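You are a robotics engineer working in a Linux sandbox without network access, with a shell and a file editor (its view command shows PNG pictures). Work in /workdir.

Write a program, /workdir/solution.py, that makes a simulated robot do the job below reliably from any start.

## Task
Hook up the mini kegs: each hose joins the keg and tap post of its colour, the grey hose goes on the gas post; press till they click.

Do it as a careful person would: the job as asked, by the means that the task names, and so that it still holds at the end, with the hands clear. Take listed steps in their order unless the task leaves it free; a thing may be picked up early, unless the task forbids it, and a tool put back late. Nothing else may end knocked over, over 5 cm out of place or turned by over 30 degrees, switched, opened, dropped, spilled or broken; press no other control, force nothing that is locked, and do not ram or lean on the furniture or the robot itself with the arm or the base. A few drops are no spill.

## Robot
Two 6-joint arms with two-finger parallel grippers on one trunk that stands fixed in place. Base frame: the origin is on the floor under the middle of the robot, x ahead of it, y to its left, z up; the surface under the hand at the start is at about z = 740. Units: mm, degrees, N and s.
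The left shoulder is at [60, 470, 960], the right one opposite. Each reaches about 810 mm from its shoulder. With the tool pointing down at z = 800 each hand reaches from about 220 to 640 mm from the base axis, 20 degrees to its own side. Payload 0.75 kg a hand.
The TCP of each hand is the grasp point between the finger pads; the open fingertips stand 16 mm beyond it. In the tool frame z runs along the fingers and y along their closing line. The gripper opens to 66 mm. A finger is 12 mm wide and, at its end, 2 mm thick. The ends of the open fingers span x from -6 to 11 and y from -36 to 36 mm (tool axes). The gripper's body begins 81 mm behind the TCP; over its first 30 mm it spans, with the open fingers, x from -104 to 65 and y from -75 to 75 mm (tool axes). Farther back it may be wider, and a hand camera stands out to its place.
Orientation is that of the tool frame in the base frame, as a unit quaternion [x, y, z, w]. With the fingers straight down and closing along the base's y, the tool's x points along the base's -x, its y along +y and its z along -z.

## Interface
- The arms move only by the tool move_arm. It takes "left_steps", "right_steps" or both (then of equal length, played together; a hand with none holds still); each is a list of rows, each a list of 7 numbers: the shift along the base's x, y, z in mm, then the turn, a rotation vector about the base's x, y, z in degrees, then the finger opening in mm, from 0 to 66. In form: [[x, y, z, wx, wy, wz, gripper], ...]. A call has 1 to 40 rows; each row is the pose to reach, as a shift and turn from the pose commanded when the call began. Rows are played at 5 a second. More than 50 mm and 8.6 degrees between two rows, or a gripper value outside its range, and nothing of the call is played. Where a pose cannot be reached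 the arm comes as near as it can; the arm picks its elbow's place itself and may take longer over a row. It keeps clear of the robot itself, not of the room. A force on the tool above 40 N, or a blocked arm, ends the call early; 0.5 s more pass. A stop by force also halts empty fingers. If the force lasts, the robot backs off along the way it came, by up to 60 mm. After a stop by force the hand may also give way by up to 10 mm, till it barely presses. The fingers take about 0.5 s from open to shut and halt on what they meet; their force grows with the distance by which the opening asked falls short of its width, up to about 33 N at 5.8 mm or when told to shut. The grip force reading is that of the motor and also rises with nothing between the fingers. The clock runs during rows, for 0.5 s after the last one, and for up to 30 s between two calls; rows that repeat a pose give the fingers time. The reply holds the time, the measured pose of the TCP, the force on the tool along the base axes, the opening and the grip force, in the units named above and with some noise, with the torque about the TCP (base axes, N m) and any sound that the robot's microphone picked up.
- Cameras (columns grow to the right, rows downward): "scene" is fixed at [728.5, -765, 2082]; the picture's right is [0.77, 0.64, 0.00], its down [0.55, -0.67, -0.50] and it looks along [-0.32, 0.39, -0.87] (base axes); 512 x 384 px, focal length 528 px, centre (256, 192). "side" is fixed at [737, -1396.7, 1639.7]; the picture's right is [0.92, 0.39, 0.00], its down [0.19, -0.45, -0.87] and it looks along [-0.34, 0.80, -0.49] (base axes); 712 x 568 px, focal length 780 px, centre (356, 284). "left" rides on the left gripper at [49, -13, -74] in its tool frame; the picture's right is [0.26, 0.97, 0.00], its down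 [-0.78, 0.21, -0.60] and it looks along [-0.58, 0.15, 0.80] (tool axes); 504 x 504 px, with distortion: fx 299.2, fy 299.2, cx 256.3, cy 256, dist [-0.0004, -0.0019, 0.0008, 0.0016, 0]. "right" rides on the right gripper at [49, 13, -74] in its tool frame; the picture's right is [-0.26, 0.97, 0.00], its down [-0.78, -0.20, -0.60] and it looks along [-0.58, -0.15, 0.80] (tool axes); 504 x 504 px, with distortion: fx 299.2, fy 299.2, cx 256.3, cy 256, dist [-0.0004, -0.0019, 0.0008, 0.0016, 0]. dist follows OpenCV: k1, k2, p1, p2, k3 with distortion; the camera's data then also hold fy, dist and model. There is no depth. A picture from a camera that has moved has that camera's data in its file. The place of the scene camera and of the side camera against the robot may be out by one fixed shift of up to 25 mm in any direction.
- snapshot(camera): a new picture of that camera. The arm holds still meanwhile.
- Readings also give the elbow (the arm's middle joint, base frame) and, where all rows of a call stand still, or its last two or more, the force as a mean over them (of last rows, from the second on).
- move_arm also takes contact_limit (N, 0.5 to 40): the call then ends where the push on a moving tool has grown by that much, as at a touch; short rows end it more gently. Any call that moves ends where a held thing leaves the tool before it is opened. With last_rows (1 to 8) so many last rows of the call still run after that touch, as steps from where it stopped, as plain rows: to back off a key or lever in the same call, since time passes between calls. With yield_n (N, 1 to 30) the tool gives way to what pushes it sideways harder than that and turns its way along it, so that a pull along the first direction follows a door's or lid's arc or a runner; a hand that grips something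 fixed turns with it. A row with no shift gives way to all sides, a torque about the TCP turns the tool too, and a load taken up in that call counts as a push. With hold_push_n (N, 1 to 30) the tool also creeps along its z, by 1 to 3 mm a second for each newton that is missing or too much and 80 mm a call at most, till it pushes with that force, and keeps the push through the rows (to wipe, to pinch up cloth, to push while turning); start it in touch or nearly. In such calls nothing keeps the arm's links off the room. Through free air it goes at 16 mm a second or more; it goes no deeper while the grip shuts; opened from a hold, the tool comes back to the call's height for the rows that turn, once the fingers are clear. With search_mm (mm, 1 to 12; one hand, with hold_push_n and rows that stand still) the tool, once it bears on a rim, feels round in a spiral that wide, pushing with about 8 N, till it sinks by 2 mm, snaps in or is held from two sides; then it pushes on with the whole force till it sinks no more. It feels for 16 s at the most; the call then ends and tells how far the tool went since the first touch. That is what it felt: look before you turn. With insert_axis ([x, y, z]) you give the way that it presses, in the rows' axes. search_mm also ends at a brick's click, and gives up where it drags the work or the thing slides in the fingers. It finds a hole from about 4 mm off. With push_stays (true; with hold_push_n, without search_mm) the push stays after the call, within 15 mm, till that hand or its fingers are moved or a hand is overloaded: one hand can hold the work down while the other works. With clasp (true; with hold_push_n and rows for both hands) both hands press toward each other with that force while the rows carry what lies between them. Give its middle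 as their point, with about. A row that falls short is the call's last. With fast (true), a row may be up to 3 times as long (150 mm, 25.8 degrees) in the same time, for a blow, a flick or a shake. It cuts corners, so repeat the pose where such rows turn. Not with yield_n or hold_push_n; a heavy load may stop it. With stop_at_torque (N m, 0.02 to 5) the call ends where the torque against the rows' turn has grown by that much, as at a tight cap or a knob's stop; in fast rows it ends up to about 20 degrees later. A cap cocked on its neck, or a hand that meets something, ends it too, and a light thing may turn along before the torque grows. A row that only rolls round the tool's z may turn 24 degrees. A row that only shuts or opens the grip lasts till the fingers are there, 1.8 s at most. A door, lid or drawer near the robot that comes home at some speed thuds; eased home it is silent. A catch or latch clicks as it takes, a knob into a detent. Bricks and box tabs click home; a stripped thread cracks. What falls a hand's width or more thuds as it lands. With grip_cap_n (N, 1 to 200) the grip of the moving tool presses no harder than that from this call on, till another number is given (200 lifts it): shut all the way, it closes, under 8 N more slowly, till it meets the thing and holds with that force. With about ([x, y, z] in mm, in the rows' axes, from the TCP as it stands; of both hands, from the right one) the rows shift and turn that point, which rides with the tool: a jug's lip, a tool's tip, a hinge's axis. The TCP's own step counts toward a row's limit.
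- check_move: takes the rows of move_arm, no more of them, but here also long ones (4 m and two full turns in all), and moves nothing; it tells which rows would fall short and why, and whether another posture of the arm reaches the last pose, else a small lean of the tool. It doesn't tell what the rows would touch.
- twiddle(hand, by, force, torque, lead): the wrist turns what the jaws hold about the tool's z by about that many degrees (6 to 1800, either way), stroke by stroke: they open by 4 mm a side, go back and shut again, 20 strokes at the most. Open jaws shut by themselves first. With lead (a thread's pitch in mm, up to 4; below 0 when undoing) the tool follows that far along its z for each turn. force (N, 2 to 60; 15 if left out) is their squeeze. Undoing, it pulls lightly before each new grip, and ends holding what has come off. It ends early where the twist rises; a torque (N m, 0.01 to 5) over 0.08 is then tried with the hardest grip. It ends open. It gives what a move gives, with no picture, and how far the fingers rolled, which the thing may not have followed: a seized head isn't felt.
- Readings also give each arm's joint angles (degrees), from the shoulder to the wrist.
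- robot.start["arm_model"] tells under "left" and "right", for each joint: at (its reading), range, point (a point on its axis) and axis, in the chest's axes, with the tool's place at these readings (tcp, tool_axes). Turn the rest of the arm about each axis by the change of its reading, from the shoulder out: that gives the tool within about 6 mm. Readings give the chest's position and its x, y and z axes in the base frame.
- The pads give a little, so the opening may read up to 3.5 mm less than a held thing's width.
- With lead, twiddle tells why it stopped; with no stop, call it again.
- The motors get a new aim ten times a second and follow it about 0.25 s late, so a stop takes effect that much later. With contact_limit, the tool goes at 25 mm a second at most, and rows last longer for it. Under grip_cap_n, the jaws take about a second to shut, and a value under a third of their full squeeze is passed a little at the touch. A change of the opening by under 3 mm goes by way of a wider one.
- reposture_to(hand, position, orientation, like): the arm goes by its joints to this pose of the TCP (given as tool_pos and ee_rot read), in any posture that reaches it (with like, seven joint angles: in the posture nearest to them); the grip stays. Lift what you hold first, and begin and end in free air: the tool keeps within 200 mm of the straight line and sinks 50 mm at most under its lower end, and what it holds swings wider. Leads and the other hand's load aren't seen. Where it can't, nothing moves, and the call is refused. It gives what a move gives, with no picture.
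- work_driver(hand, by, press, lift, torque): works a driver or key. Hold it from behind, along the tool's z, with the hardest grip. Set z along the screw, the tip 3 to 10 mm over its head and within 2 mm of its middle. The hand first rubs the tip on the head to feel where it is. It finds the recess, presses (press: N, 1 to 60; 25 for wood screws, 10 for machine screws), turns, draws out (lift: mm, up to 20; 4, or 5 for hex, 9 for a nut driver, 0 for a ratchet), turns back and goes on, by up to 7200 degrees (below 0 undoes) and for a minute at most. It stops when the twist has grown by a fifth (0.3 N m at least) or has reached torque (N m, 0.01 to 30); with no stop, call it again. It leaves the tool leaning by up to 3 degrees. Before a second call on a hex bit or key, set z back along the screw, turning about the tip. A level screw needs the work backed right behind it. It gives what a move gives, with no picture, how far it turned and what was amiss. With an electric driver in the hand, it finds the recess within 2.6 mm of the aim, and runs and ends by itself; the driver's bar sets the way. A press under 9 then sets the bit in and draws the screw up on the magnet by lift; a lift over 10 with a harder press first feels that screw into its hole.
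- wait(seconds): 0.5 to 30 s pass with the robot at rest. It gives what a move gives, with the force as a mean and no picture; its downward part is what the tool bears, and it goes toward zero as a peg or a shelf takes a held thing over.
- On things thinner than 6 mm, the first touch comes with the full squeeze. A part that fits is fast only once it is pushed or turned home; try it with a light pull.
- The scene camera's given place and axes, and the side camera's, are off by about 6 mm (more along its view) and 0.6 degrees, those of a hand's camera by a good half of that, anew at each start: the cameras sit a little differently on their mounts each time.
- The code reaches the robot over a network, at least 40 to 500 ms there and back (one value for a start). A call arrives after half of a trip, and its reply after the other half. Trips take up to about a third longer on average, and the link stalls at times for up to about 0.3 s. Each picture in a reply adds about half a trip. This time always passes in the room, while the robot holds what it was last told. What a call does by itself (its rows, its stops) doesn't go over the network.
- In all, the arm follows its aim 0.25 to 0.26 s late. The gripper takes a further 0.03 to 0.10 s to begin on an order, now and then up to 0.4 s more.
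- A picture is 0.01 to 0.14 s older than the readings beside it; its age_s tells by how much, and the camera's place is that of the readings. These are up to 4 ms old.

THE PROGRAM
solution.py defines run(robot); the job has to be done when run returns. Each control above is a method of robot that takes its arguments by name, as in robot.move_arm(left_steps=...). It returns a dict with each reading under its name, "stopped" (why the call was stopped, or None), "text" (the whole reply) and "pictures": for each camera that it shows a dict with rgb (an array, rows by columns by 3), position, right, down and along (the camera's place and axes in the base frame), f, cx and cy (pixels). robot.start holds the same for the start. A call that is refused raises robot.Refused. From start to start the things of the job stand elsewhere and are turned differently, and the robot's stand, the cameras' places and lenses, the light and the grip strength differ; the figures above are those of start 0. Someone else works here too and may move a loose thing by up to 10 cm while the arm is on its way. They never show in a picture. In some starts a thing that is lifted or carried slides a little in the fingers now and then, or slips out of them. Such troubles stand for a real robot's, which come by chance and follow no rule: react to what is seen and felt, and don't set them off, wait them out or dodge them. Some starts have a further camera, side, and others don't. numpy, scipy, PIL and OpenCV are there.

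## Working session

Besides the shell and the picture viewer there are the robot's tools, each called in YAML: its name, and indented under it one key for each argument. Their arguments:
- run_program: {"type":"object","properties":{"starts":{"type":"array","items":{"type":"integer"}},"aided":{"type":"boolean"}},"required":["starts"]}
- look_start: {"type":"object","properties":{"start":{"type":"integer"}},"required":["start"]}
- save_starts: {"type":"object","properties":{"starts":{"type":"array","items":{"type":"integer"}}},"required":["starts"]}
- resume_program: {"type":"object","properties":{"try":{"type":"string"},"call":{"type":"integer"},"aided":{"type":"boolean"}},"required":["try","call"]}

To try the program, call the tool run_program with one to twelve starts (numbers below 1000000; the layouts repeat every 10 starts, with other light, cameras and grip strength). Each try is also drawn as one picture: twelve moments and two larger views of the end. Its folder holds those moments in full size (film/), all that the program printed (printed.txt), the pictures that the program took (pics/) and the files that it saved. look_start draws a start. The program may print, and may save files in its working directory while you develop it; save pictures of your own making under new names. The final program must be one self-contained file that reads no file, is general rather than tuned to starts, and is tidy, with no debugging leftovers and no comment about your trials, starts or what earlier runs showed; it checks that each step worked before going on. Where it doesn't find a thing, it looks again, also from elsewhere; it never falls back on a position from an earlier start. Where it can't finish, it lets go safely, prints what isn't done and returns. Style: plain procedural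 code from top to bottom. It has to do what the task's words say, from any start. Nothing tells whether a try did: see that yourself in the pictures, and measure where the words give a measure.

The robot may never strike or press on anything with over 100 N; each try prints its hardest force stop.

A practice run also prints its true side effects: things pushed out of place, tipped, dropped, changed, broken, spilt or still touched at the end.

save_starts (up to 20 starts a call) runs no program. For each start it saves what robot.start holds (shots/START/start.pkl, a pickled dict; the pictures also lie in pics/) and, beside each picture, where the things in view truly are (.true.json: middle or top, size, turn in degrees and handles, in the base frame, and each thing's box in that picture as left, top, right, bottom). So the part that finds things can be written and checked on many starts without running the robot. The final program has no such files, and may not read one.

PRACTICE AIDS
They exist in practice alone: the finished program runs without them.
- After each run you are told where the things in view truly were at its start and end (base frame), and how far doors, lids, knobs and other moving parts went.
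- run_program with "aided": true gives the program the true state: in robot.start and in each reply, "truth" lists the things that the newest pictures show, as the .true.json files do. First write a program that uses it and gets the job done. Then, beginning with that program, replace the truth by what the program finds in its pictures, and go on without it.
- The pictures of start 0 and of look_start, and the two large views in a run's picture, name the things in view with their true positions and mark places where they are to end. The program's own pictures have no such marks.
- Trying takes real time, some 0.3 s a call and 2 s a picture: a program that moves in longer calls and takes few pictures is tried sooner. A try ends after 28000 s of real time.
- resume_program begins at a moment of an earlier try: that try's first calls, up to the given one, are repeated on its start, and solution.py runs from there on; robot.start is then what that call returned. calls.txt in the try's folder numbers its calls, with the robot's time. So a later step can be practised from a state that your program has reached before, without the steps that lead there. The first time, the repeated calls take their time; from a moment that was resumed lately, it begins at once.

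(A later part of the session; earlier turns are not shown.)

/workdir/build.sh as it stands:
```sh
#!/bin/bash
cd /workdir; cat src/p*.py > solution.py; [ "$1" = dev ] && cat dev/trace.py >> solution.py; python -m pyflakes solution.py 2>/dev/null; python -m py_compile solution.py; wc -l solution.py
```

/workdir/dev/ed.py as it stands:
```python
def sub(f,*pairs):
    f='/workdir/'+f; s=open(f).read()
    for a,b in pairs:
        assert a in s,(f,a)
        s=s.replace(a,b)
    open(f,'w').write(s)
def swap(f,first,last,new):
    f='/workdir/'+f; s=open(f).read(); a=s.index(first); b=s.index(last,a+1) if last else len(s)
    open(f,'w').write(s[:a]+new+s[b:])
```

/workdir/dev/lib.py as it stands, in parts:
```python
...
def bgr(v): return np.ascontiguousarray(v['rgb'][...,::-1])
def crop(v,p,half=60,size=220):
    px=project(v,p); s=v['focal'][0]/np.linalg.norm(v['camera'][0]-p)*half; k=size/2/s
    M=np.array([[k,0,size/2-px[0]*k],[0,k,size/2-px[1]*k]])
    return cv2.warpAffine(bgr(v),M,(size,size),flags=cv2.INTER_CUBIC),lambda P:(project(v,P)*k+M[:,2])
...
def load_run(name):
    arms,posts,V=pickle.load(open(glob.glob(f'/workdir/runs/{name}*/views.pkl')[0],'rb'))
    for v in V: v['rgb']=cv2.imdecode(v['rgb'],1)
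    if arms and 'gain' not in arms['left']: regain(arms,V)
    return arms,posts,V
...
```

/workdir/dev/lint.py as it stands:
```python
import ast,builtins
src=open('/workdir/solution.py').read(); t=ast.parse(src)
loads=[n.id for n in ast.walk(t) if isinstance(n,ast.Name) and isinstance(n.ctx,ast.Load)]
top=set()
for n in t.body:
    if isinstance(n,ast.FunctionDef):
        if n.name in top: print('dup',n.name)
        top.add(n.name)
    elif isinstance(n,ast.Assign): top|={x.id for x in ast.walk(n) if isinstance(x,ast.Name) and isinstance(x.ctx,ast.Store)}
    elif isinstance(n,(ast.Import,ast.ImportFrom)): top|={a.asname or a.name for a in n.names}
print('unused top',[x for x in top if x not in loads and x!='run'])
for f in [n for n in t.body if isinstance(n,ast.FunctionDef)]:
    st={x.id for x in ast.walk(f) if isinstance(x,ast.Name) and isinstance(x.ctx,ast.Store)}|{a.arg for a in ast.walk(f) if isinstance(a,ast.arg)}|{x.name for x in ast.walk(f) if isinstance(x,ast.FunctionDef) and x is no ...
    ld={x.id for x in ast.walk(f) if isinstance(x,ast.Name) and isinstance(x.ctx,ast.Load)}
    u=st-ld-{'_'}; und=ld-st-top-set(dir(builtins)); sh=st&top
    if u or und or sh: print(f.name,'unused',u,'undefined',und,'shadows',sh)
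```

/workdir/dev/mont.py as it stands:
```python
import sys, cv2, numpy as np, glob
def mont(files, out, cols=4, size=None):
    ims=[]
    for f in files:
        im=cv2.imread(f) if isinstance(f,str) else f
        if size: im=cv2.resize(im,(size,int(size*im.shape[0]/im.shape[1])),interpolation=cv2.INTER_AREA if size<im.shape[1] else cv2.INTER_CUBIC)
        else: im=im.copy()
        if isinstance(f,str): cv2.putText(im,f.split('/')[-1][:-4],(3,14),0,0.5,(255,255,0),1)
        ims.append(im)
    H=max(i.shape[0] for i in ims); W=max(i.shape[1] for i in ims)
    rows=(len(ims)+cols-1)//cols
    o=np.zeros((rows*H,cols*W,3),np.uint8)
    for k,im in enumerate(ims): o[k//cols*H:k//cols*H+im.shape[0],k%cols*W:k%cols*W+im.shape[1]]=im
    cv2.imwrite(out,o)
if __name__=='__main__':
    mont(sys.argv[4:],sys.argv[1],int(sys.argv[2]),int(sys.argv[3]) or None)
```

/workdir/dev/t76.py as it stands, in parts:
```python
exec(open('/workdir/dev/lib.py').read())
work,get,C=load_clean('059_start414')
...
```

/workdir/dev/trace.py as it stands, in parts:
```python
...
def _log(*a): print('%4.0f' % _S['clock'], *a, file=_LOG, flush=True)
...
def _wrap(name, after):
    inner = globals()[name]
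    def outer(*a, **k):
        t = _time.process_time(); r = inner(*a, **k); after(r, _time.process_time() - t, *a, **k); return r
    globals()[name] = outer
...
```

View /workdir/v/a.png

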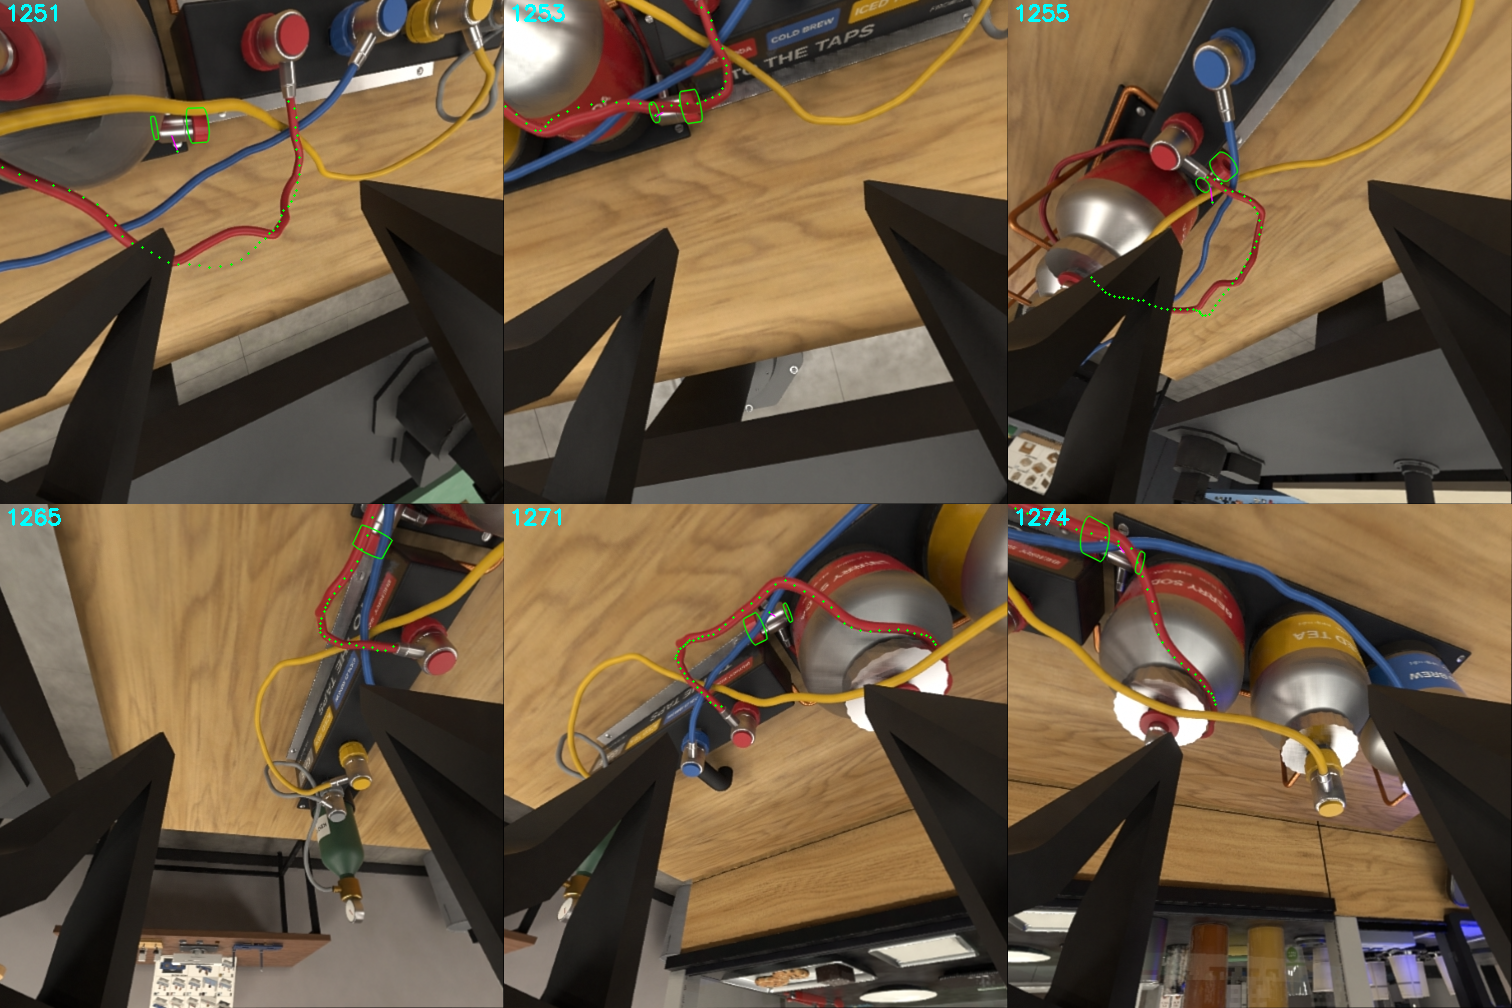

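```bash
cd /workdir && cat dev/trace.py | sed -n 1,150p; cat dev/story.sh
```

```text
# ---- development trace
import time as _time, pickle as _pickle
np.set_printoptions(precision=1, suppress=True, linewidth=220)
CAP_S = 2600; _LOG = open('dbg.txt', 'w'); _S = dict(clock=0, pic=0, t0=_time.time(), views=[])
def _log(*a): print('%4.0f' % _S['clock'], *a, file=_LOG, flush=True)
def _pl(p): return '%s%s t%.0f b%.0f m%.2f' % (p['colour'][0:3], np.round(middle(p)).astype(int), angle_between(p['axis'], UP), heading(p['barb']), p.get('merit', 0))
def _hd(h): return None if h is None else 'pad%s lean%.0f roll%.1f' % (np.array([np.cross(h['axis'], PAD - h['place'])[1], h['place'][1], (PAD - h['place']) @ h['axis']]), np.degrees(np.arctan2(-h['axis'][0], -h['axis'][2])), np.degrees(h['axis'][1]))
def _wrap(name, after):
    inner = globals()[name]
    def outer(*a, **k):
        t = _time.process_time(); r = inner(*a, **k); after(r, _time.process_time() - t, *a, **k); return r
    globals()[name] = outer
def _play(r, t, robot, arms, paths, **k):
    _S['clock'] = r['clock']
    if r['clock'] > CAP_S: raise RuntimeError('dev clock cap')
    if r['stopped'] or r.get('heard', 'snap') != 'snap': _log('    !', list(paths), str(r['stopped']).replace('the force on the tool passed its limit at', '').replace('stopped in ', '').replace('; the commanded pose is now the measured one', '').split('(the read')[0], r.get('heard'), 'TEXT' * ('snap' in r['text'] or 'click' in r['text']), *['%s %s' % (tool_pose(arms[h])[0], arms[h]['opening']) for h in paths])
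    if r['stopped'] or 'thud' in str(r.get('heard')) or 'pop' in str(r.get('heard')):
        cv2.imwrite('stop%d.jpg' % _S['clock'], robot.snapshot(camera='scene')['pictures']['scene']['rgb'][..., ::-1]) if _S.get('scene', 1) else 0
    if _S.get('press'):
        a, p, post = _S['press']; near = [x for x in r.get('truth') or [] if 'plug' in x['name'] and np.linalg.norm(x['centre'] - post - 25 * UP) < 45]
        _S['trace'].append('%.0f/%.0fN%s%s' % ((tool_pose(a)[0] - p[0])[2], a['force'][2], '<%.0f,t%.0f>' % (near[0]['centre'][2] - (941 if post[2] > 870 else 845), near[0]['tilt']) + ('(%.0f,%.0f)' % tuple((tool_pose(a)[0] - p[0])[:2]) if _S.get('cap') is not None else '') if near else '', '*' * (r.get('heard') == 'snap')))
_wrap('play', _play)
def _look(r, t, robot, arm):
    _S['views'].append({k: v for k, v in r.items()}); r['n'] = _S['views'][-1]['n'] = _S['pic']; _S['pic'] += 1
    _S['views'][-1]['truth'] = _S.get('truth'); _S['views'][-1]['clock'] = _S['clock']
    _S['views'][-1]['rgb'] = cv2.imencode('.jpg', r['rgb'], [1, 96])[1]
_wrap('look', _look)
def _ready(r, t, robot):
    _S['work'] = r
    if r:
        for v in _S['views']: place_view(r['arms'][v['hand']], v)
        _log('ready %.0fs' % t, {k[0][0] + k[1][0]: np.round(p).astype(int).tolist() for k, p in r['posts'].items()})
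_wrap('get_ready', _ready)
_wrap('take_stock', lambda r, t, work, views, *a, **k: _log(' stock %.1fs' % t, [v['n'] for v in views][-3:], '; '.join(_pl(p) for p in work['plugs'] if p['views'] and any(p['views'][0] is v for v in views)), '| all', len(work['plugs'])))
_wrap('trace_hoses', lambda r, t, work, views, plugs: _log('  hoses', *['%s n%d lead%.0f w%.0f c%d;' % (p['colour'][:3], len(p['hose']), p['lead'], bearings(p, p['hose'])[-1], len(p['cloud'])) for p in plugs]))
def _job(r, t, work):
    if r and r['plug']['fresh']: _log('JOB %.1fs' % t, r['kind'].upper(), *r['key'], r['arm']['hand'], r.get('grasp') or (r['pose'][0], r['top'], r['last']), '%.1f' % r['cost'], _pl(r['plug']), r.get('change', ''), r.get('angle', ''), r['anchor']['grasp'] if 'anchor' in r else '')
_wrap('choose_job', lambda r, t, work: _job(r, t, work) if r or not work['plugs'] else _log('JOB None', [_pl(p) for p in work['plugs']]))
_wrap('plan_slide', _job); _wrap('plan_wrench', _job)
_tug, _shift = tug, shift
def tug(work, holder, arm, way, angle):
    global shift
    f = []
    def shift(*a): r = _shift(*a); f.append(int(-arm['force'] @ way)); return r
    r = _tug(work, holder, arm, way, angle); shift = _shift; _log('  TUG', r, f, [a['opening'] for a in work['arms'].values()]); return r
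_wrap('fetch', lambda r, t, work, j: _log(' FETCHED', j['key'], j['arm']['hand'], '%.1f' % j['cost'], 'hidden', j['plug'].get('hidden'), 'at', j['pose'][0], 'lean %.0f' % angle_between(j['pose'][1][:, 2], -UP), 'top %.0f' % j['top'], j['last'], j['dangle']))
_wrap('draw_hose', lambda r, t, work, arm, place: _log('  draw', place, 'off', tool_pose(arm)[0] - place, arm['opening'], arm['force']))
_wrap('travel', lambda r, t, work, arm, goal, *a, **k: None if r else _log('  travel FAILED', goal[0], tool_pose(arm)[0]))
_wrap('settle', lambda r, t, work, arm, goal, within, tries: _log('  settle off', goal[0] - tool_pose(arm)[0], within) if r > min(np.hypot(*within) + .5, 12) else None)
_wrap('fit_plug', lambda r, t, views, c, place, axis, spread, *a: _log('  refit #%d' % views[0]['n'], r[0] - place, 'q%.2f' % r[2]) if spread[0] == 9 else None)
_wrap('fit_plug', lambda r, t, *a: _S.update(q=_S.get('q', [0])[-1:] + [r[2]]))
_wrap('set_grip', lambda r, t, work, arm, o: _log('  grip %.1f' % arm['opening']) if o == 0 and _S.get('cap') is None else None)
_wrap('take', lambda r, t, *a: r or _log('  take FAILED'))
def _hand(r, t, view, held):
    _log('  hand #%d open%.1f' % (view['n'], view['opening']), _hd(r), 'q%.2f %.2f' % tuple(_S['q'][-2:])); _S['views'][view['n']].update(prior=held, fit=r)
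_wrap('fit_in_hand', _hand)
_wrap('fit_post', lambda r, t, views, c, place, *a: _log('  post', r[0] - place, 'q%.2f' % r[1]) if a else None)
_wrap('leave', lambda r, t, work, arm, *a: _log('  LEFT' if arm['grip'] else '  LOST', _pl(work['plugs'][-1])))
_wrap('shed_hose', lambda r, t, work, arm: _log('SHED', arm['hand']))
_wrap('back_out', lambda r, t, work, arm, path: _log('  BACKED', arm['hand'], tool_pose(arm)[0], 'stops %.1f' % arm['stops']))
_wrap('search', lambda r, t, *a: _log('SEARCHED'))
_wrap('plug_on', lambda r, t, views, c, post: r['merit'] > .1 and _log(' on', c, post.astype(int), [v['n'] for v in views], r and '%s t%.0f m%.2f' % (r['place'] - post, angle_between(r['axis'], UP), r['merit'])))
_press_cap = press_cap
def press_cap(work, plug, rise):
    _S['cap'], _S['trace'] = plug['place'], []
    r = _press_cap(work, plug, rise); _S['cap'] = None
    _log('  CAP', r, '%.0f' % rise, ' '.join(_S['trace'])); return r
_push = push
def push(work, arm, point, sag, force):
    if _S.get('cap') is not None: _S['press'] = (arm, (point - tool_pose(arm)[1] @ [3.2 - 5 * np.sign(tool_pose(arm)[1][2, 0]), 0, 16], 0), _S['cap'])
    r = _push(work, arm, point, sag, force)
    if _S.get('cap') is not None:
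        if not force.any(): _S['trace'].append('%s %s|' % (arm['hand'][0], (tool_pose(arm)[0] - _S['press'][1][0])[:2]))
        _S['press'] = None
    return r
_press = press
def press(work, arm, pose, *a):
    _S['press'], _S['trace'] = (arm, pose, a[0]), []
    r = _press(work, arm, pose, *a); _S['press'] = None
    _log('  PRESS', 'ok' if arm['clicked'] else 'ON' if r else 'MISS', 'b%.0f' % heading(_S['barb'](pose)), ' '.join(_S['trace'][(3 if arm['clicked'] else 1):]), (tool_pose(arm)[0] - pose[0])[:2], 'n%d' % len(_S['trace'])); return r
_wrap('upright_pose', lambda r, t, held, *a: _S.update(barb=lambda pose: pose[1] @ held['barb']))
class _Proxy:
    def __init__(s, r): s.r = r
    def __getattr__(s, n): return getattr(s.r, n)
    def snapshot(s, **k):
        r = s.r.snapshot(**k); _S['truth'] = r.get('truth')
        if r.get('heard'): _log('    ! snapshot heard', r['heard'])
        return r
_run = run
def run(robot):
    capped = False
    try: _run(_Proxy(robot))
    except RuntimeError as e:
        if 'dev clock cap' not in str(e): raise
        capped = True
    finally:
        w = _S.get('work') or {}
        _log('END real %.0fs pics %d seated %d' % (_time.time() - _S['t0'], _S['pic'], len(w.get('seated', []))))
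        _pickle.dump((w.get('arms'), w.get('posts'), _S['views']), open('views.pkl', 'wb'))

    if capped: raise RuntimeError('cap')
#!/bin/bash
grep -E "JOB|TUG|PRESS|CAP|LEFT|LOST|FETCHED|!|SEARCH|take FAILED|BACKED|SHED" /workdir/runs/$1*/dbg.txt | grep -v "JOB.*FETCH" | awk -v a=${2:-0} -v b=${3:-9999} '$1>=a && $1<=b' | sed -E 's/JOB [0-9.]+s //; s/(PRESS [a-zA-Z]+ b[-0-9]+|CAP [a-zA-Z]+ [0-9]+).*/\1/; s/\.[0-9]([] ])/\1/g; s/ +/ /g; s/(FETCHED.*) lean.*top [0-9]+ (\[[^]]*\]).*/\1 to \2/; s/[(),\x27]//g' | cut -c1-${4:-120}
```

```bash
cd /workdir && python - <<'EOF'
import sys; sys.path.insert(0,'/workdir/dev')
from ed import *
sub('dev/trace.py',("_wrap('fit_post',","_wrap('hose_caught', lambda r, t, view, held: r and _log('  ! CAUGHT #%d' % view['n']))\n_wrap('fit_post',"),('CAP_S = 2600','CAP_S = 2200'))
EOF
./build.sh; python dev/lint.py; ./build.sh dev
```

```text
2098 solution.py
unused top []
play unused set() undefined set() shadows {'part'}
rims unused set() undefined set() shadows {'part'}
outline_edges unused set() undefined set() shadows {'colour', 'part'}
fit_outlines unused set() undefined set() shadows {'colour', 'part'}
fit_post unused {'view', 'part'} undefined set() shadows {'colour', 'part'}
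find_posts unused set() undefined set() shadows {'colour'}
part_pattern unused set() undefined set() shadows {'colour', 'part'}
plug_scores unused set() undefined set() shadows {'colour', 'part'}
fit_plug unused set() undefined set() shadows {'colour', 'part'}
find_barb unused set() undefined set() shadows {'colour'}
rate_plug unused set() undefined set() shadows {'colour'}
plug_near unused set() undefined set() shadows {'colour'}
find_plugs unused set() undefined set() shadows {'colour'}
plug_on unused set() undefined set() shadows {'colour'}
hose_maps unused set() undefined set() shadows {'part'}
hose_scores unused set() undefined set() shadows {'part'}
follow_hose unused set() undefined set() shadows {'colour'}
hose_caught unused set() undefined set() shadows {'colour', 'part'}
curtains unused set() undefined set() shadows {'colour'}
hose_ends unused set() undefined set() shadows {'colour'}
order_costs unused set() undefined set() shadows {'colour'}
plan_slide unused set() undefined set() shadows {'part'}
loose_counts unused set() undefined set() shadows {'colour'}
take_stock unused set() undefined set() shadows {'colour'}
strays unused set() undefined set() shadows {'colour'}
touch_down unused set() undefined set() shadows {'part'}
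sight_post unused set() undefined set() shadows {'part'}
twist unused set() undefined set() shadows {'part'}
run unused set() undefined set() shadows {'colour'}
2202 solution.py
```

run_program:
  starts: [414,424,434,420,423,426]
  aided: true

```text
start 414: the program ran to its end; ended at 871 s after 447 calls; force stops 0; side effects: none; picture: runs/061_start414/film.png
truly, at the start (base frame, mm): yellow hose middle [371.0, -222.0, 752.0]; yellow hose plug middle [455.0, -46.0, 762.0], turned 162.0 degrees; yellow hose plug middle [275.0, -471.0, 762.0], turned 81.0 degrees; red hose middle [350.0, -154.0, 751.0]; red hose plug middle [367.0, 143.0, 762.0], turned 7.0 degrees; red hose plug middle [362.0, -413.0, 762.0], turned -113.0 degrees; blue hose middle [390.0, -193.0, 749.0]; blue hose plug middle [422.0, 78.0, 762.0], turned -40.0 degrees; blue hose plug middle [422.0, -475.0, 763.0], turned -151.0 degrees; grey gas hose middle [477.0, -480.0, 819.0]; grey hose plug middle [457.0, -389.0, 762.0], turned -150.0 degrees
truly, at the end (base frame, mm): yellow hose middle [452.0, -197.0, 837.0]; yellow hose plug middle [531.0, -8.0, 941.0], turned -116.0 degrees; yellow hose plug middle [531.0, -408.0, 845.0], turned -121.0 degrees; red hose middle [479.0, -155.0, 847.0]; red hose plug middle [532.0, -144.0, 941.0], turned -35.0 degrees; red hose plug middle [534.0, -266.0, 845.0], turned -171.0 degrees; blue hose middle [452.0, -112.0, 855.0]; blue hose plug middle [530.0, 120.0, 941.0], turned -88.0 degrees; blue hose plug middle [530.0, -340.0, 845.0], turned -91.0 degrees; grey gas hose middle [512.0, -541.0, 823.0]; grey hose plug middle [531.0, -478.0, 845.0], turned -122.0 degrees
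All plugs have clicked home.

start 424: the program ran to its end; ended at 1105 s after 475 calls; force stops 0; side effects: none; picture: runs/061_start424/film.png
truly, at the start (base frame, mm): yellow hose middle [371.0, -222.0, 752.0]; yellow hose plug middle [455.0, -46.0, 762.0], turned 162.0 degrees; yellow hose plug middle [276.0, -471.0, 762.0], turned 81.0 degrees; red hose middle [350.0, -154.0, 751.0]; red hose plug middle [367.0, 143.0, 762.0], turned 7.0 degrees; red hose plug middle [362.0, -413.0, 762.0], turned -113.0 degrees; blue hose middle [391.0, -193.0, 749.0]; blue hose plug middle [422.0, 79.0, 762.0], turned -40.0 degrees; blue hose plug middle [423.0, -475.0, 763.0], turned -151.0 degrees; grey gas hose middle [477.0, -480.0, 819.0]; grey hose plug middle [457.0, -389.0, 762.0], turned -150.0 degrees
truly, at the end (base frame, mm): yellow hose middle [443.0, -206.0, 854.0]; yellow hose plug middle [531.0, -8.0, 941.0], turned -112.0 degrees; yellow hose plug middle [531.0, -408.0, 845.0], turned -116.0 degrees; red hose middle [488.0, -183.0, 864.0]; red hose plug middle [530.0, -142.0, 941.0], turned -68.0 degrees; red hose plug middle [535.0, -266.0, 845.0], turned -172.0 degrees; blue hose middle [461.0, -123.0, 871.0]; blue hose plug middle [530.0, 119.0, 941.0], turned -82.0 degrees; blue hose plug middle [530.0, -340.0, 845.0], turned -91.0 degrees; grey gas hose middle [504.0, -531.0, 824.0]; grey hose plug middle [531.0, -477.0, 845.0], turned -121.0 degrees
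All plugs have clicked home.

start 434: the program ran to its end; ended at 989 s after 471 calls; force stops 0; side effects: none; picture: runs/061_start434/film.png
truly, at the start (base frame, mm): yellow hose middle [371.0, -222.0, 752.0]; yellow hose plug middle [455.0, -46.0, 762.0], turned 162.0 degrees; yellow hose plug middle [275.0, -471.0, 762.0], turned 81.0 degrees; red hose middle [350.0, -154.0, 751.0]; red hose plug middle [367.0, 143.0, 762.0], turned 7.0 degrees; red hose plug middle [362.0, -413.0, 762.0], turned -113.0 degrees; blue hose middle [390.0, -193.0, 749.0]; blue hose plug middle [422.0, 78.0, 762.0], turned -40.0 degrees; blue hose plug middle [422.0, -475.0, 763.0], turned -151.0 degrees; grey gas hose middle [477.0, -480.0, 819.0]; grey hose plug middle [457.0, -389.0, 762.0], turned -150.0 degrees
truly, at the end (base frame, mm): yellow hose middle [453.0, -197.0, 840.0]; yellow hose plug middle [531.0, -8.0, 941.0], turned -116.0 degrees; yellow hose plug middle [531.0, -407.0, 845.0], turned -126.0 degrees; red hose middle [463.0, -169.0, 854.0]; red hose plug middle [535.0, -145.0, 941.0], turned -2.0 degrees; red hose plug middle [535.0, -265.0, 845.0], turned 179.0 degrees; blue hose middle [444.0, -103.0, 855.0]; blue hose plug middle [530.0, 119.0, 941.0], turned -87.0 degrees; blue hose plug middle [530.0, -339.0, 845.0], turned -104.0 degrees; grey gas hose middle [503.0, -504.0, 845.0]; grey hose plug middle [532.0, -477.0, 845.0], turned -137.0 degrees
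All plugs have clicked home.

start 420: the program ran to its end; ended at 1433 s after 708 calls; force stops 0; side effects: none; picture: runs/061_start420/film.png
truly, at the start (base frame, mm): yellow hose middle [305.0, -104.0, 753.0]; yellow hose plug middle [301.0, 207.0, 763.0], turned -25.0 degrees; yellow hose plug middle [304.0, -352.0, 763.0], turned 31.0 degrees; red hose middle [299.0, 1.0, 757.0]; red hose plug middle [313.0, 250.0, 762.0], turned -124.0 degrees; red hose plug middle [320.0, -308.0, 763.0], turned 160.0 degrees; blue hose middle [407.0, -65.0, 752.0]; blue hose plug middle [379.0, 185.0, 762.0], turned 120.0 degrees; blue hose plug middle [377.0, -372.0, 764.0], turned 159.0 degrees; grey gas hose middle [432.0, -476.0, 806.0]; grey hose plug middle [347.0, -365.0, 766.0], turned 57.0 degrees
truly, at the end (base frame, mm): yellow hose middle [431.0, -96.0, 863.0]; yellow hose plug middle [484.0, 85.0, 941.0], turned -13.0 degrees; yellow hose plug middle [500.0, -206.0, 826.0], turned 128.0 degrees; red hose middle [368.0, -142.0, 841.0]; red hose plug middle [481.0, -38.0, 941.0], turned -126.0 degrees; red hose plug middle [480.0, -169.0, 846.0], turned -107.0 degrees; blue hose middle [436.0, -54.0, 863.0]; blue hose plug middle [482.0, 216.0, 941.0], turned -29.0 degrees; blue hose plug middle [484.0, -245.0, 845.0], turned -13.0 degrees; grey gas hose middle [459.0, -478.0, 825.0]; grey hose plug middle [484.0, -385.0, 845.0], turned -7.0 degrees
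yellow tap: not hooked up

start 423: the program ran to its end; ended at 1011 s after 533 calls; force stops 0; side effects: none; picture: runs/061_start423/film.png
truly, at the start (base frame, mm): yellow hose middle [311.0, -130.0, 754.0]; yellow hose plug middle [306.0, 178.0, 763.0], turned -32.0 degrees; yellow hose plug middle [312.0, -382.0, 762.0], turned 38.0 degrees; red hose middle [356.0, 92.0, 754.0]; red hose plug middle [305.0, 346.0, 762.0], turned -95.0 degrees; red hose plug middle [462.0, -202.0, 763.0], turned -153.0 degrees; blue hose middle [422.0, 4.0, 757.0]; blue hose plug middle [358.0, 289.0, 763.0], turned 79.0 degrees; blue hose plug middle [450.0, -257.0, 762.0], turned 5.0 degrees; grey gas hose middle [463.0, -397.0, 816.0]; grey hose plug middle [452.0, -301.0, 762.0], turned -123.0 degrees
truly, at the end (base frame, mm): yellow hose middle [458.0, -116.0, 839.0]; yellow hose plug middle [530.0, 91.0, 941.0], turned -98.0 degrees; yellow hose plug middle [534.0, -306.0, 845.0], turned -166.0 degrees; red hose middle [491.0, -98.0, 853.0]; red hose plug middle [535.0, -44.0, 941.0], turned 4.0 degrees; red hose plug middle [532.0, -166.0, 845.0], turned -143.0 degrees; blue hose middle [476.0, -26.0, 858.0]; blue hose plug middle [535.0, 215.0, 941.0], turned 3.0 degrees; blue hose plug middle [539.0, -238.0, 845.0], turned 118.0 degrees; grey gas hose middle [486.0, -446.0, 828.0]; grey hose plug middle [530.0, -378.0, 846.0], turned -109.0 degrees
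All plugs have clicked home.

start 426: the program ran to its end; ended at 739 s after 376 calls; force stops 0; side effects: none; picture: runs/061_start426/film.png
truly, at the start (base frame, mm): yellow hose middle [293.0, 34.0, 754.0]; yellow hose plug middle [305.0, 286.0, 762.0], turned -137.0 degrees; yellow hose plug middle [354.0, -250.0, 762.0], turned -97.0 degrees; red hose middle [398.0, 120.0, 750.0]; red hose plug middle [413.0, 376.0, 762.0], turned 120.0 degrees; red hose plug middle [418.0, -134.0, 762.0], turned -40.0 degrees; blue hose middle [415.0, 36.0, 761.0]; blue hose plug middle [425.0, 285.0, 762.0], turned -149.0 degrees; blue hose plug middle [427.0, -273.0, 763.0], turned 165.0 degrees; grey gas hose middle [407.0, -320.0, 846.0]; grey hose plug middle [297.0, -253.0, 763.0], turned -96.0 degrees
truly, at the end (base frame, mm): yellow hose middle [456.0, 4.0, 842.0]; yellow hose plug middle [532.0, 194.0, 941.0], turned -146.0 degrees; yellow hose plug middle [531.0, -212.0, 845.0], turned -64.0 degrees; red hose middle [492.0, 36.0, 844.0]; red hose plug middle [535.0, 55.0, 941.0], turned -2.0 degrees; red hose plug middle [539.0, -68.0, 845.0], turned 120.0 degrees; blue hose middle [470.0, 91.0, 874.0]; blue hose plug middle [531.0, 323.0, 941.0], turned -137.0 degrees; blue hose plug middle [530.0, -139.0, 845.0], turned -100.0 degrees; grey gas hose middle [566.0, -298.0, 870.0]; grey hose plug middle [538.0, -283.0, 846.0], turned 46.0 degrees
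All plugs have clicked home.
```

```bash
cd /workdir; dev/story.sh 061_start420 0 9999 140; tail -40 runs/061_start420/dbg.txt | cut -c1-220; grep -h CAUGHT runs/061*/dbg.txt
```

```text
 100 WRENCH tap red right 26 0 0 0 0 red[ 314 -316 762] t2 b69 m0.56 -160 26 0 0 0
 160 TUG False [9 12 14 17 20 23 -2 7 6 9 11 14 15 15] [22.7 4]
 173 LEFT yel[355 87 764] t0 b-34 m0.00
 179 LOST red[ 307 -275 762] t0 b69 m0.00
 229 STAND tap grey right 26 0 0 0 4 gre[ 338 -366 765] t11 b-38 m0.44 
 254 LEFT gre[ 348 -463 763] t2 b1 m0.00
 263 STAND tap grey right 27 -20 345 12 7 gre[ 344 -464 764] t8 b-8 m0.50 
 286 LEFT gre[ 348 -524 763] t0 b-6 m0.00
 334 SEAT tap blue right 8 -55 165 0 11 blu[ 336 -425 754] t94 b85 m0.56 
 376 PRESS ok b-106
 397 SEAT keg yellow left 7 90 0 0 10 yel[328 124 755] t94 b3 m0.58 
 433 PRESS ok b-112
 451 SEAT keg blue left 27 30 15 0 0 blu[382 154 762] t1 b-11 m0.52 
 484 PRESS ok b-120
 505 SEAT tap red right 26 0 0 0 0 red[ 339 -250 762] t1 b38 m0.52 
 521 ! CAUGHT #78
 529 LEFT red[ 334 -253 763] t2 b37 m0.00
 543 SEAT tap red right 26 0 195 0 2 red[ 335 -254 763] t4 b37 m0.53 
 586 PRESS ON b165
 613 CAP True 3
 630 SEAT keg red left 27 30 165 -12 3 red[322 196 762] t0 b133 m0.59 
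 665 PRESS ON b149
 692 CAP True 9
 758 SEARCHED
 812 FETCHED tap yellow right 14 hidden 175 at [ 352 -114 816. ] to [ 333. -289 844]
 860 SEARCHED
 886 FETCHED tap yellow left 25 hidden 301 at [468. 17 969] to [316. -78 887]
 953 SEARCHED
 977 SEAT tap grey right 27 -20 0 0 0 gre[ 343 -520 765] t11 b1 m0.45 
1010 PRESS ok b-105
1128 SEARCHED
1254 SEARCHED
1285 FETCHED tap yellow right 28 hidden 283 at [493 9 962] to [ 349 -247 871]
1348 SEARCHED
 987   refit #166 [-0.1 -0.   0.3] q0.68
 993   grip 23.0
 994   hand #167 open23.0 pad[-1.8 -0.1 27. ] lean-18 roll-0.4 q0.51 0.94
1000   hand #168 open23.0 pad[-1.9  0.2 26.8] lean-17 roll-0.7 q0.75 0.80
1000   post [0.2 0.2 0.4] q1.00
1010   PRESS ok b-105 5/13N<4,t0> 5/15N<4,t0> 4/18N<4,t1> 0/18N<0,t1>* 1/0N<0,t1> [0.3 0.2] n8
1032  on grey [ 479 -384  822] [169, 170, 171] [ 0.1  0.1 -2.3] t2 m0.55
1042  on blue [ 481 -245  823] [172, 173, 174] [-0.3  0.4 -1.7] t1 m0.55
1042  on red [ 482 -174  823] [172, 173, 174] [0.5 0.8 0.2] t3 m0.39
1049  on red [485 -44 918] [175, 176] [-1.8 -1.1  0. ] t1 m0.53
1068  on yellow [484  87 919] [177, 178] [ 2.2 -0.6 -0.9] t3 m0.51
1076  on blue [487 216 918] [179, 180, 181] [ 1.   0.  -0.3] t1 m0.60
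1128  stock 2.9s [199, 200, 201]  | all 0
1128 SEARCHED
1159  on grey [ 479 -384  822] [202, 203, 204] [ 0.2  0.1 -2.2] t2 m0.49
1168  on blue [ 481 -245  823] [205, 206, 207] [-0.7  0.3 -1.6] t1 m0.57
1168  on red [ 482 -174  823] [205, 206, 207] [0.2 0.7 0.2] t3 m0.39
1175  on red [485 -44 918] [208, 209] [-1.8 -0.9  0. ] t2 m0.52
1194  on yellow [484  87 919] [210, 211] [ 2.  -0.7 -1.2] t3 m0.63
1203  on blue [487 216 918] [212, 213, 214] [ 1.   0.  -0.2] t1 m0.63
1254  stock 3.5s [232, 233, 234]  | all 0
1254 SEARCHED
1273   settle off [ 0.2 -1.3 -3.3] (2, 1.2)
1274   grip 4.5
1279   settle off [ 8.8 -6.9  5.1] (99, 99)
1280   draw [493.4   9.4 992.5] off [-5.3  5.8 -9.6] 4.4 [12.7 14.2 -4. ]
1281   settle off [ 2.4 -7.6 13.7] (99, 99)
1282   draw [ 349.1 -247.4  983. ] off [127.5 253.9 -10.7] 4.4 [14.6 17.2 -3.8]
1285  FETCHED ('tap', 'yellow') right 28.6 hidden 283.0 at [493.4   9.4 962.5] lean 40 top 993 [ 349.1 -247.4  871.3] [   0.8  -66.  -185.5]
1297  stock 0.3s [235, 236]  | all 0
1297   hoses
1348  stock 3.7s [254, 255, 256]  | all 0
1348 SEARCHED
1380  on grey [ 479 -384  822] [257, 258, 259] [ 0.2  0.2 -2. ] t3 m0.51
1390  on blue [ 481 -245  823] [260, 261, 262] [-0.5  0.3 -1.5] t1 m0.55
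1390  on red [ 482 -174  823] [260, 261, 262] [0.3 0.9 0.4] t3 m0.37
1397  on red [485 -44 918] [263, 264] [-1.9 -1.2  0.6] t1 m0.54
1416  on yellow [484  87 919] [265, 266] [ 2.1 -0.7 -0.7] t1 m0.61
1425  on blue [487 216 918] [267, 268, 269] [ 0.7  0.  -0.1] t1 m0.62
1433 END real 2309s pics 270 seated 6
 521   ! CAUGHT #78
 541   ! CAUGHT #73
```

View /workdir/runs/061_start420/film.png

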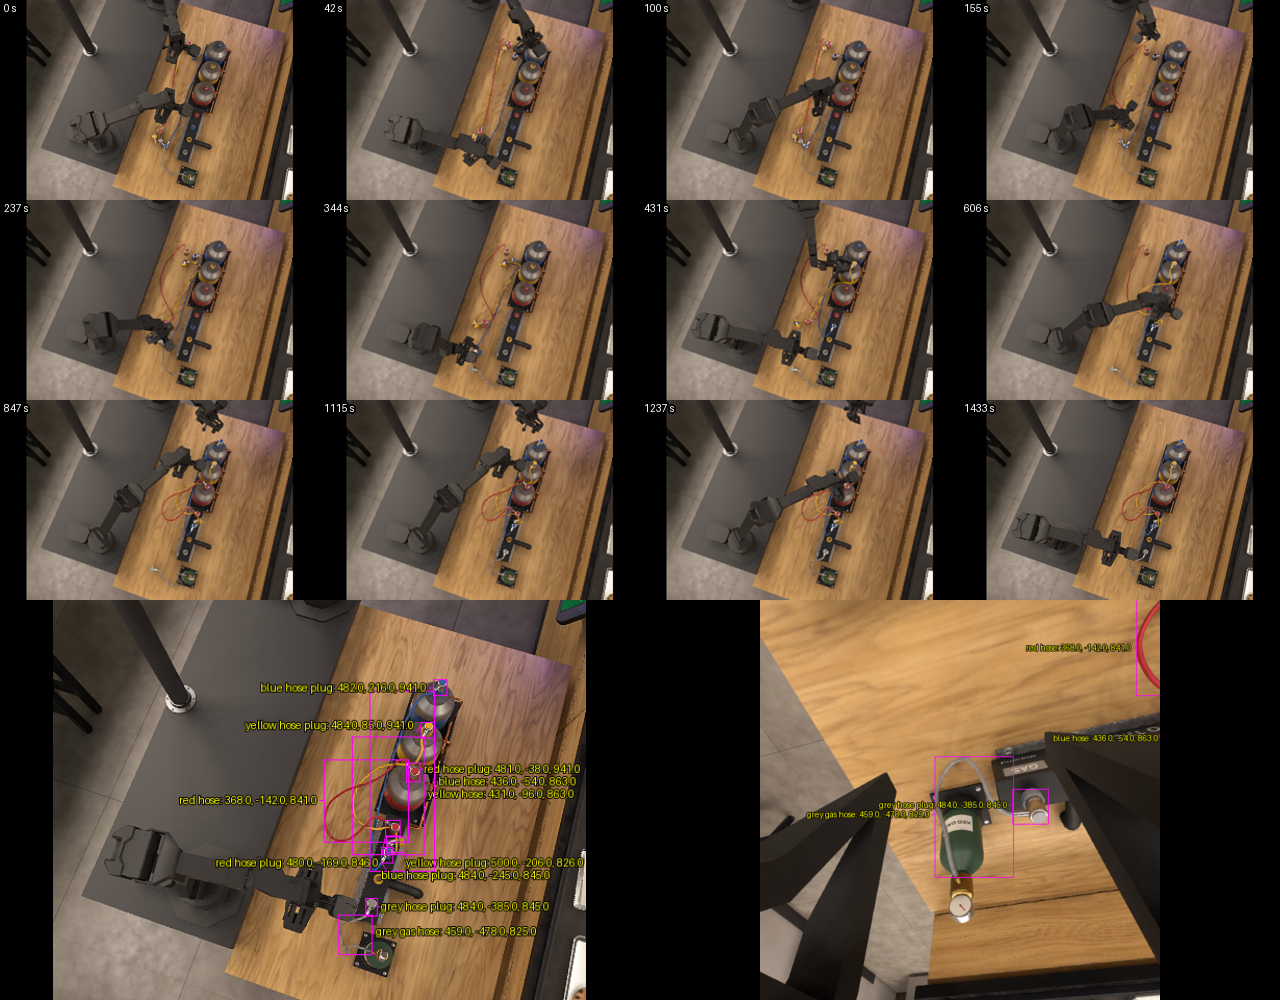

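```bash
cd /workdir && awk '$1>=60 && $1<=560' runs/061_start420/dbg.txt | grep -E "stock|hoses|JOB|TUG|hand #|CAUGHT|grip" | cut -c1-250; cat > dev/t77.py <<'EOF'
exec(open('/workdir/dev/lib.py').read())
arms,posts,V=load_run(sys.argv[1]); ims=[]
for spec in sys.argv[2:]:
    at,half,ns=eval(spec)
    for n in ns:
        im=crop(V[n],np.array(at,float),half,300)[0] if at else cv2.resize(bgr(V[n]),(300,300),interpolation=cv2.INTER_AREA); cv2.putText(im,'%d t%d'%(n,V[n]['clock']),(2,14),0,.5,(255,255,0),1); ims.append(im)
while len(ims)%5: ims.append(ims[0]*0)
cv2.imwrite('/workdir/v/a.png',np.vstack([np.hstack(ims[i:i+5]) for i in range(0,len(ims),5)]))
EOF
```

```text
  77  stock 1.9s [20, 21, 22] red[319 245 762] t0 b146 m0.59; yel[305 209 764] t3 b-116 m0.54; blu[376 180 762] t1 b27 m0.52 | all 7
  77   hoses red n41 lead57 w115 c79; yel n32 lead19 w25 c129; blu n41 lead-47 w-108 c56;
 100  stock 2.8s [23, 24, 25] red[ 314 -316  762] t2 b69 m0.56; yel[ 296 -351  762] t2 b-58 m0.45; blu[ 370 -380  763] t8 b69 m0.42; blu[ 423 -205  762] t78 b71 m0.27; gre[ 337 -366  764] t13 b-36 m0.35 | all 7
 100   hoses red n41 lead12 w24 c158; yel n41 lead99 w146 c85; blu n41 lead6 w14 c137; blu n41 lead74 w72 c485; gre n21 lead-26 w-31 c164;
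 100 JOB 2.0s WRENCH tap red right (26, 0, 0, 0) 0.5 red[ 314 -316  762] t2 b69 m0.56  -160 (26, 0, 0, 0)
 118   grip 23.2
 130   grip 22.8
 160   TUG False [9, 12, 14, 17, 20, 23, -2, 7, 6, 9, 11, 14, 15, 15] [22.7, 4.6]
 161   hand #28 open22.6 pad[-4.1  0.1 24.3] lean14 roll0.2 q0.48 0.98
 166   hand #29 open22.3 pad[-4.  -0.  24.2] lean14 roll0.3 q0.46 0.25
 194  stock 2.0s [30, 31, 32] red[ 322 -265  766] t21 b32 m0.55; yel[ 280 -282  754] t95 b-159 m0.42; blu[ 370 -379  764] t8 b69 m0.30; blu[ 405 -349  767] t68 b-141 m0.15; gre[ 338 -366  765] t14 b-38 m0.37 | all 7
 194   hoses red n41 lead33 w79 c237; yel n41 lead-49 w-261 c63; blu n1 lead-0 w-0 c52;
 213  stock 1.8s [33, 34, 35] red[322 196 761] t0 b119 m0.62; yel[329 124 755] t94 b7 m0.62; blu[377 180 762] t0 b28 m0.48 | all 7
 213   hoses red n41 lead48 w117 c206; yel n41 lead28 w44 c158; blu n41 lead-59 w-111 c586;
 229  stock 1.8s [36, 37, 38] yel[ 280 -282  755] t94 b-157 m0.69; blu[ 370 -380  763] t9 b69 m0.44; gre[ 338 -366  765] t11 b-38 m0.44 | all 7
 229   hoses blu n41 lead5 w14 c61; gre n31 lead-27 w-19 c73;
 229 JOB 2.2s STAND tap grey right (26, 0, 0, 0) 4.3 gre[ 338 -366  765] t11 b-38 m0.44   
 243   grip 22.6
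 244   hand #40 open22.9 pad[-0.9  0.1 25.6] lean-0 roll0.0 q0.63 0.80
 248   hand #41 open22.6 pad[-1.2  0.2 26.3] lean-2 roll-0.3 q0.89 0.89
 263  stock 0.7s [42, 43, 44] blu[ 336 -425  753] t94 b85 m0.57; gre[ 344 -464  764] t8 b-8 m0.50 | all 7
 263   hoses blu n41 lead-0 w-1 c74; gre n35 lead-28 w-18 c43;
 263 JOB 1.7s STAND tap grey right (27, -20, 345, 12) 7.7 gre[ 344 -464  764] t8 b-8 m0.50   
 275   grip 22.4
 276   hand #46 open22.4 pad[-0. -0. 27.] lean-20 roll0.4 q0.86 0.84
 278   hand #47 open22.4 pad[-0.  -0.2 26.8] lean-20 roll0.6 q0.86 0.94
 304  stock 0.9s [48, 49, 50] blu[ 336 -425  753] t95 b84 m0.54; gre[ 343 -520  765] t10 b2 m0.52 | all 7
 304   hoses gre n20 lead-25 w-26 c21;
 319  stock 1.2s [51, 52, 53] red[322 195 762] t0 b119 m0.61; yel[328 124 756] t93 b3 m0.60; blu[379 152 762] t0 b2 m0.43 | all 7
 319   hoses yel n41 lead27 w50 c45; blu n28 lead-49 w-87 c306;
 334  stock 1.1s [54, 55, 56] red[ 323 -266  766] t18 b34 m0.64; yel[ 280 -282  756] t93 b50 m0.47; blu[ 336 -425  754] t94 b85 m0.56 | all 7
 334   hoses blu n41 lead2 w1 c55;
 334 JOB 1.3s SEAT tap blue right (8, -55, 165, 0) 11.3 blu[ 336 -425  754] t94 b85 m0.56   
 352   grip 29.3
 353   hand #58 open29.3 pad[-0.6 -0.   6.2] lean-56 roll0.4 q1.00 1.00
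 363   hand #59 open29.3 pad[-1.  -0.1  6.4] lean-56 roll0.4 q0.69 0.85
 365   hand #60 open29.3 pad[-0.7 -0.2  6.6] lean-56 roll0.3 q0.73 0.73
 397  stock 1.5s [61, 62, 63] red[322 196 761] t0 b119 m0.62; yel[328 124 755] t94 b3 m0.58; blu[383 151 762] t0 b-12 m0.43 | all 6
 397   hoses yel n41 lead24 w47 c37; blu n41 lead-49 w-76 c263;
 397 JOB 0.8s SEAT keg yellow left (7, 90, 0, 0) 10.5 yel[328 124 755] t94 b3 m0.58   
 407   grip 28.6
 409   hand #65 open28.6 pad[0.4 0.3 7.1] lean90 roll-0.1 q1.00 0.96
 416   hand #66 open28.6 pad[0.3 0.4 7. ] lean90 roll-0.1 q0.91 0.88
 419   hand #67 open28.6 pad[0.2 0.5 7. ] lean90 roll-0.1 q0.91 0.89
 451  stock 0.6s [68, 69, 70] red[322 196 762] t1 b120 m0.62; blu[382 154 762] t1 b-11 m0.52 | all 5
 451   hoses blu n41 lead-46 w-78 c137;
 451 JOB 0.9s SEAT keg blue left (27, 30, 15, 0) 0.7 blu[382 154 762] t1 b-11 m0.52   
 464   grip 23.2
 465   hand #72 open23.2 pad[ 0.8  0.2 26.1] lean30 roll0.1 q0.74 0.87
 473   hand #73 open23.2 pad[ 0.8  0.1 26.3] lean30 roll0.5 q0.91 0.95
 505  stock 0.9s [74, 75, 76] red[ 339 -250  762] t1 b38 m0.52; yel[ 286 -276  754] t95 b-170 m0.40 | all 4
 505   hoses red n41 lead32 w79 c248; yel n41 lead60 w90 c78;
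 505 JOB 0.9s SEAT tap red right (26, 0, 0, 0) 0.1 red[ 339 -250  762] t1 b38 m0.52   
 520   grip 22.8
 521   hand #78 open22.8 pad[-1.   0.1 25.5] lean1 roll-0.2 q0.86 0.86
 521   ! CAUGHT #78
 543  stock 1.4s [79, 80, 81] red[ 335 -254  763] t4 b37 m0.53; yel[ 295 -266  755] t94 b-152 m0.47 | all 4
 543   hoses red n40 lead27 w77 c192; yel n10 lead8 w8 c108;
 543 JOB 0.8s SEAT tap red right (26, 0, 195, 0) 2.6 red[ 335 -254  763] t4 b37 m0.53   
```

```bash
cd /workdir && python dev/t77.py 061_start420 "(305,-270,765),70,(30,31,32,54,55,56,74,75,76,79,80,81)" "0,0,(78,83,84)" "(490,-195,830),70,(89,90,172,173,174)"; awk '$1>=543 && $1<=830' runs/061_start420/dbg.txt | cut -c1-200
```

```text
 543  stock 1.4s [79, 80, 81] red[ 335 -254  763] t4 b37 m0.53; yel[ 295 -266  755] t94 b-152 m0.47 | all 4
 543   hoses red n40 lead27 w77 c192; yel n10 lead8 w8 c108;
 543 JOB 0.8s SEAT tap red right (26, 0, 195, 0) 2.6 red[ 335 -254  763] t4 b37 m0.53   
 561   refit #82 [0.  0.4 0.8] q0.71
 566   grip 23.2
 568   hand #83 open23.2 pad[-0.2  0.5 26.5] lean0 roll-0.8 q0.89 0.89
 574   hand #84 open23.2 pad[ 0.1  0.7 26.2] lean1 roll-1.2 q0.80 0.81
 574   post [0.4 0.  0.3] q0.55
 586   PRESS ON b165 10/1N<11,t1> 5/8N<6,t2> 4/7N<5,t2> 3/15N<5,t2> 3/18N<4,t2> 2/20N<4,t2> 1/-3N<4,t3> [0.6 0.1] n8
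 586   hand #85 open23.3 pad[ 0.3  0.4 25.6] lean1 roll-1.4 q0.83 0.91
 593   refit #86 [-2.2  0.2  1.5] q0.81
 613   CAP True 3 -1/13N<4,t2>(2,0) -1/16N<4,t1>(3,-1) -1/22N<4,t2>(4,-2) -2/22N<3,t3>(5,-1) -2/23N<3,t3>(5,1) -3/24N<-20,t95>(2,-2) -3/23N<-19,t96>(3,-3) -4/24N<-19,t96>(1,-1) -4/23N<-19,t96>(-1,-2)*
 630  stock 0.6s [87, 88, 89] red[322 196 762] t0 b133 m0.59 | all 3
 630   hoses red n41 lead56 w121 c126;
 630 JOB 0.8s SEAT keg red left (27, 30, 165, -12) 3.5 red[322 196 762] t0 b133 m0.59   
 638   refit #90 [0.6 0.3 0.5] q0.86
 645   grip 23.2
 647   hand #91 open23.0 pad[ 0.   0.5 26.2] lean30 roll-0.6 q0.98 0.98
 653   hand #92 open22.9 pad[-0.3  0.4 26.6] lean30 roll-0.5 q0.88 0.88
 653   post [-1.3  1.6  0.6] q0.97
 665   PRESS ON b149 13/1N<13,t0> 11/5N<11,t1> 11/3N<10,t2> 7/6N<7,t5> 7/12N<6,t6> 6/20N<5,t7> 7/-2N<5,t7> [-2.6  2.2] n8
 665   hand #93 open22.6 pad[ 1.6 -0.  25.3] lean21 roll0.2 q0.53 0.76
 678   refit #94 [-2.  -1.3  0.9] q0.81
 692   CAP True 9 -2/9N<5,t3>(2,-2) -3/18N<4,t4>(2,-2) -4/18N<4,t4>(1,-3) -4/21N<4,t5>(2,-3) -7/17N<0,t3>(2,-1)* -6/-3N<0,t2>(1,-1) r [ 1.4 -1.4]|
 706  stock 0.5s [95, 96, 97]  | all 1
 706   hoses
 758  on grey [ 479 -384  822] [99, 101, 103, 107, 115] [ 0.7  0.7 -2.4] t10 m0.10
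 758  stock 3.7s [115, 116, 117] yel[ 523 -195  829] t85 b98 m0.15; gre[ 343 -521  763] t11 b1 m0.50 | all 2
 758 SEARCHED
 791  stock 0.9s [118, 119, 120]  | all 1
 791   hoses
 809   grip 0.4
 812  FETCHED ('tap', 'yellow') right 14.6 hidden 175.0 at [ 352.9 -114.7  816. ] lean 20 top 1097 [ 333.  -289.8  844.3] [  17.   -23.6 -140.5]
```

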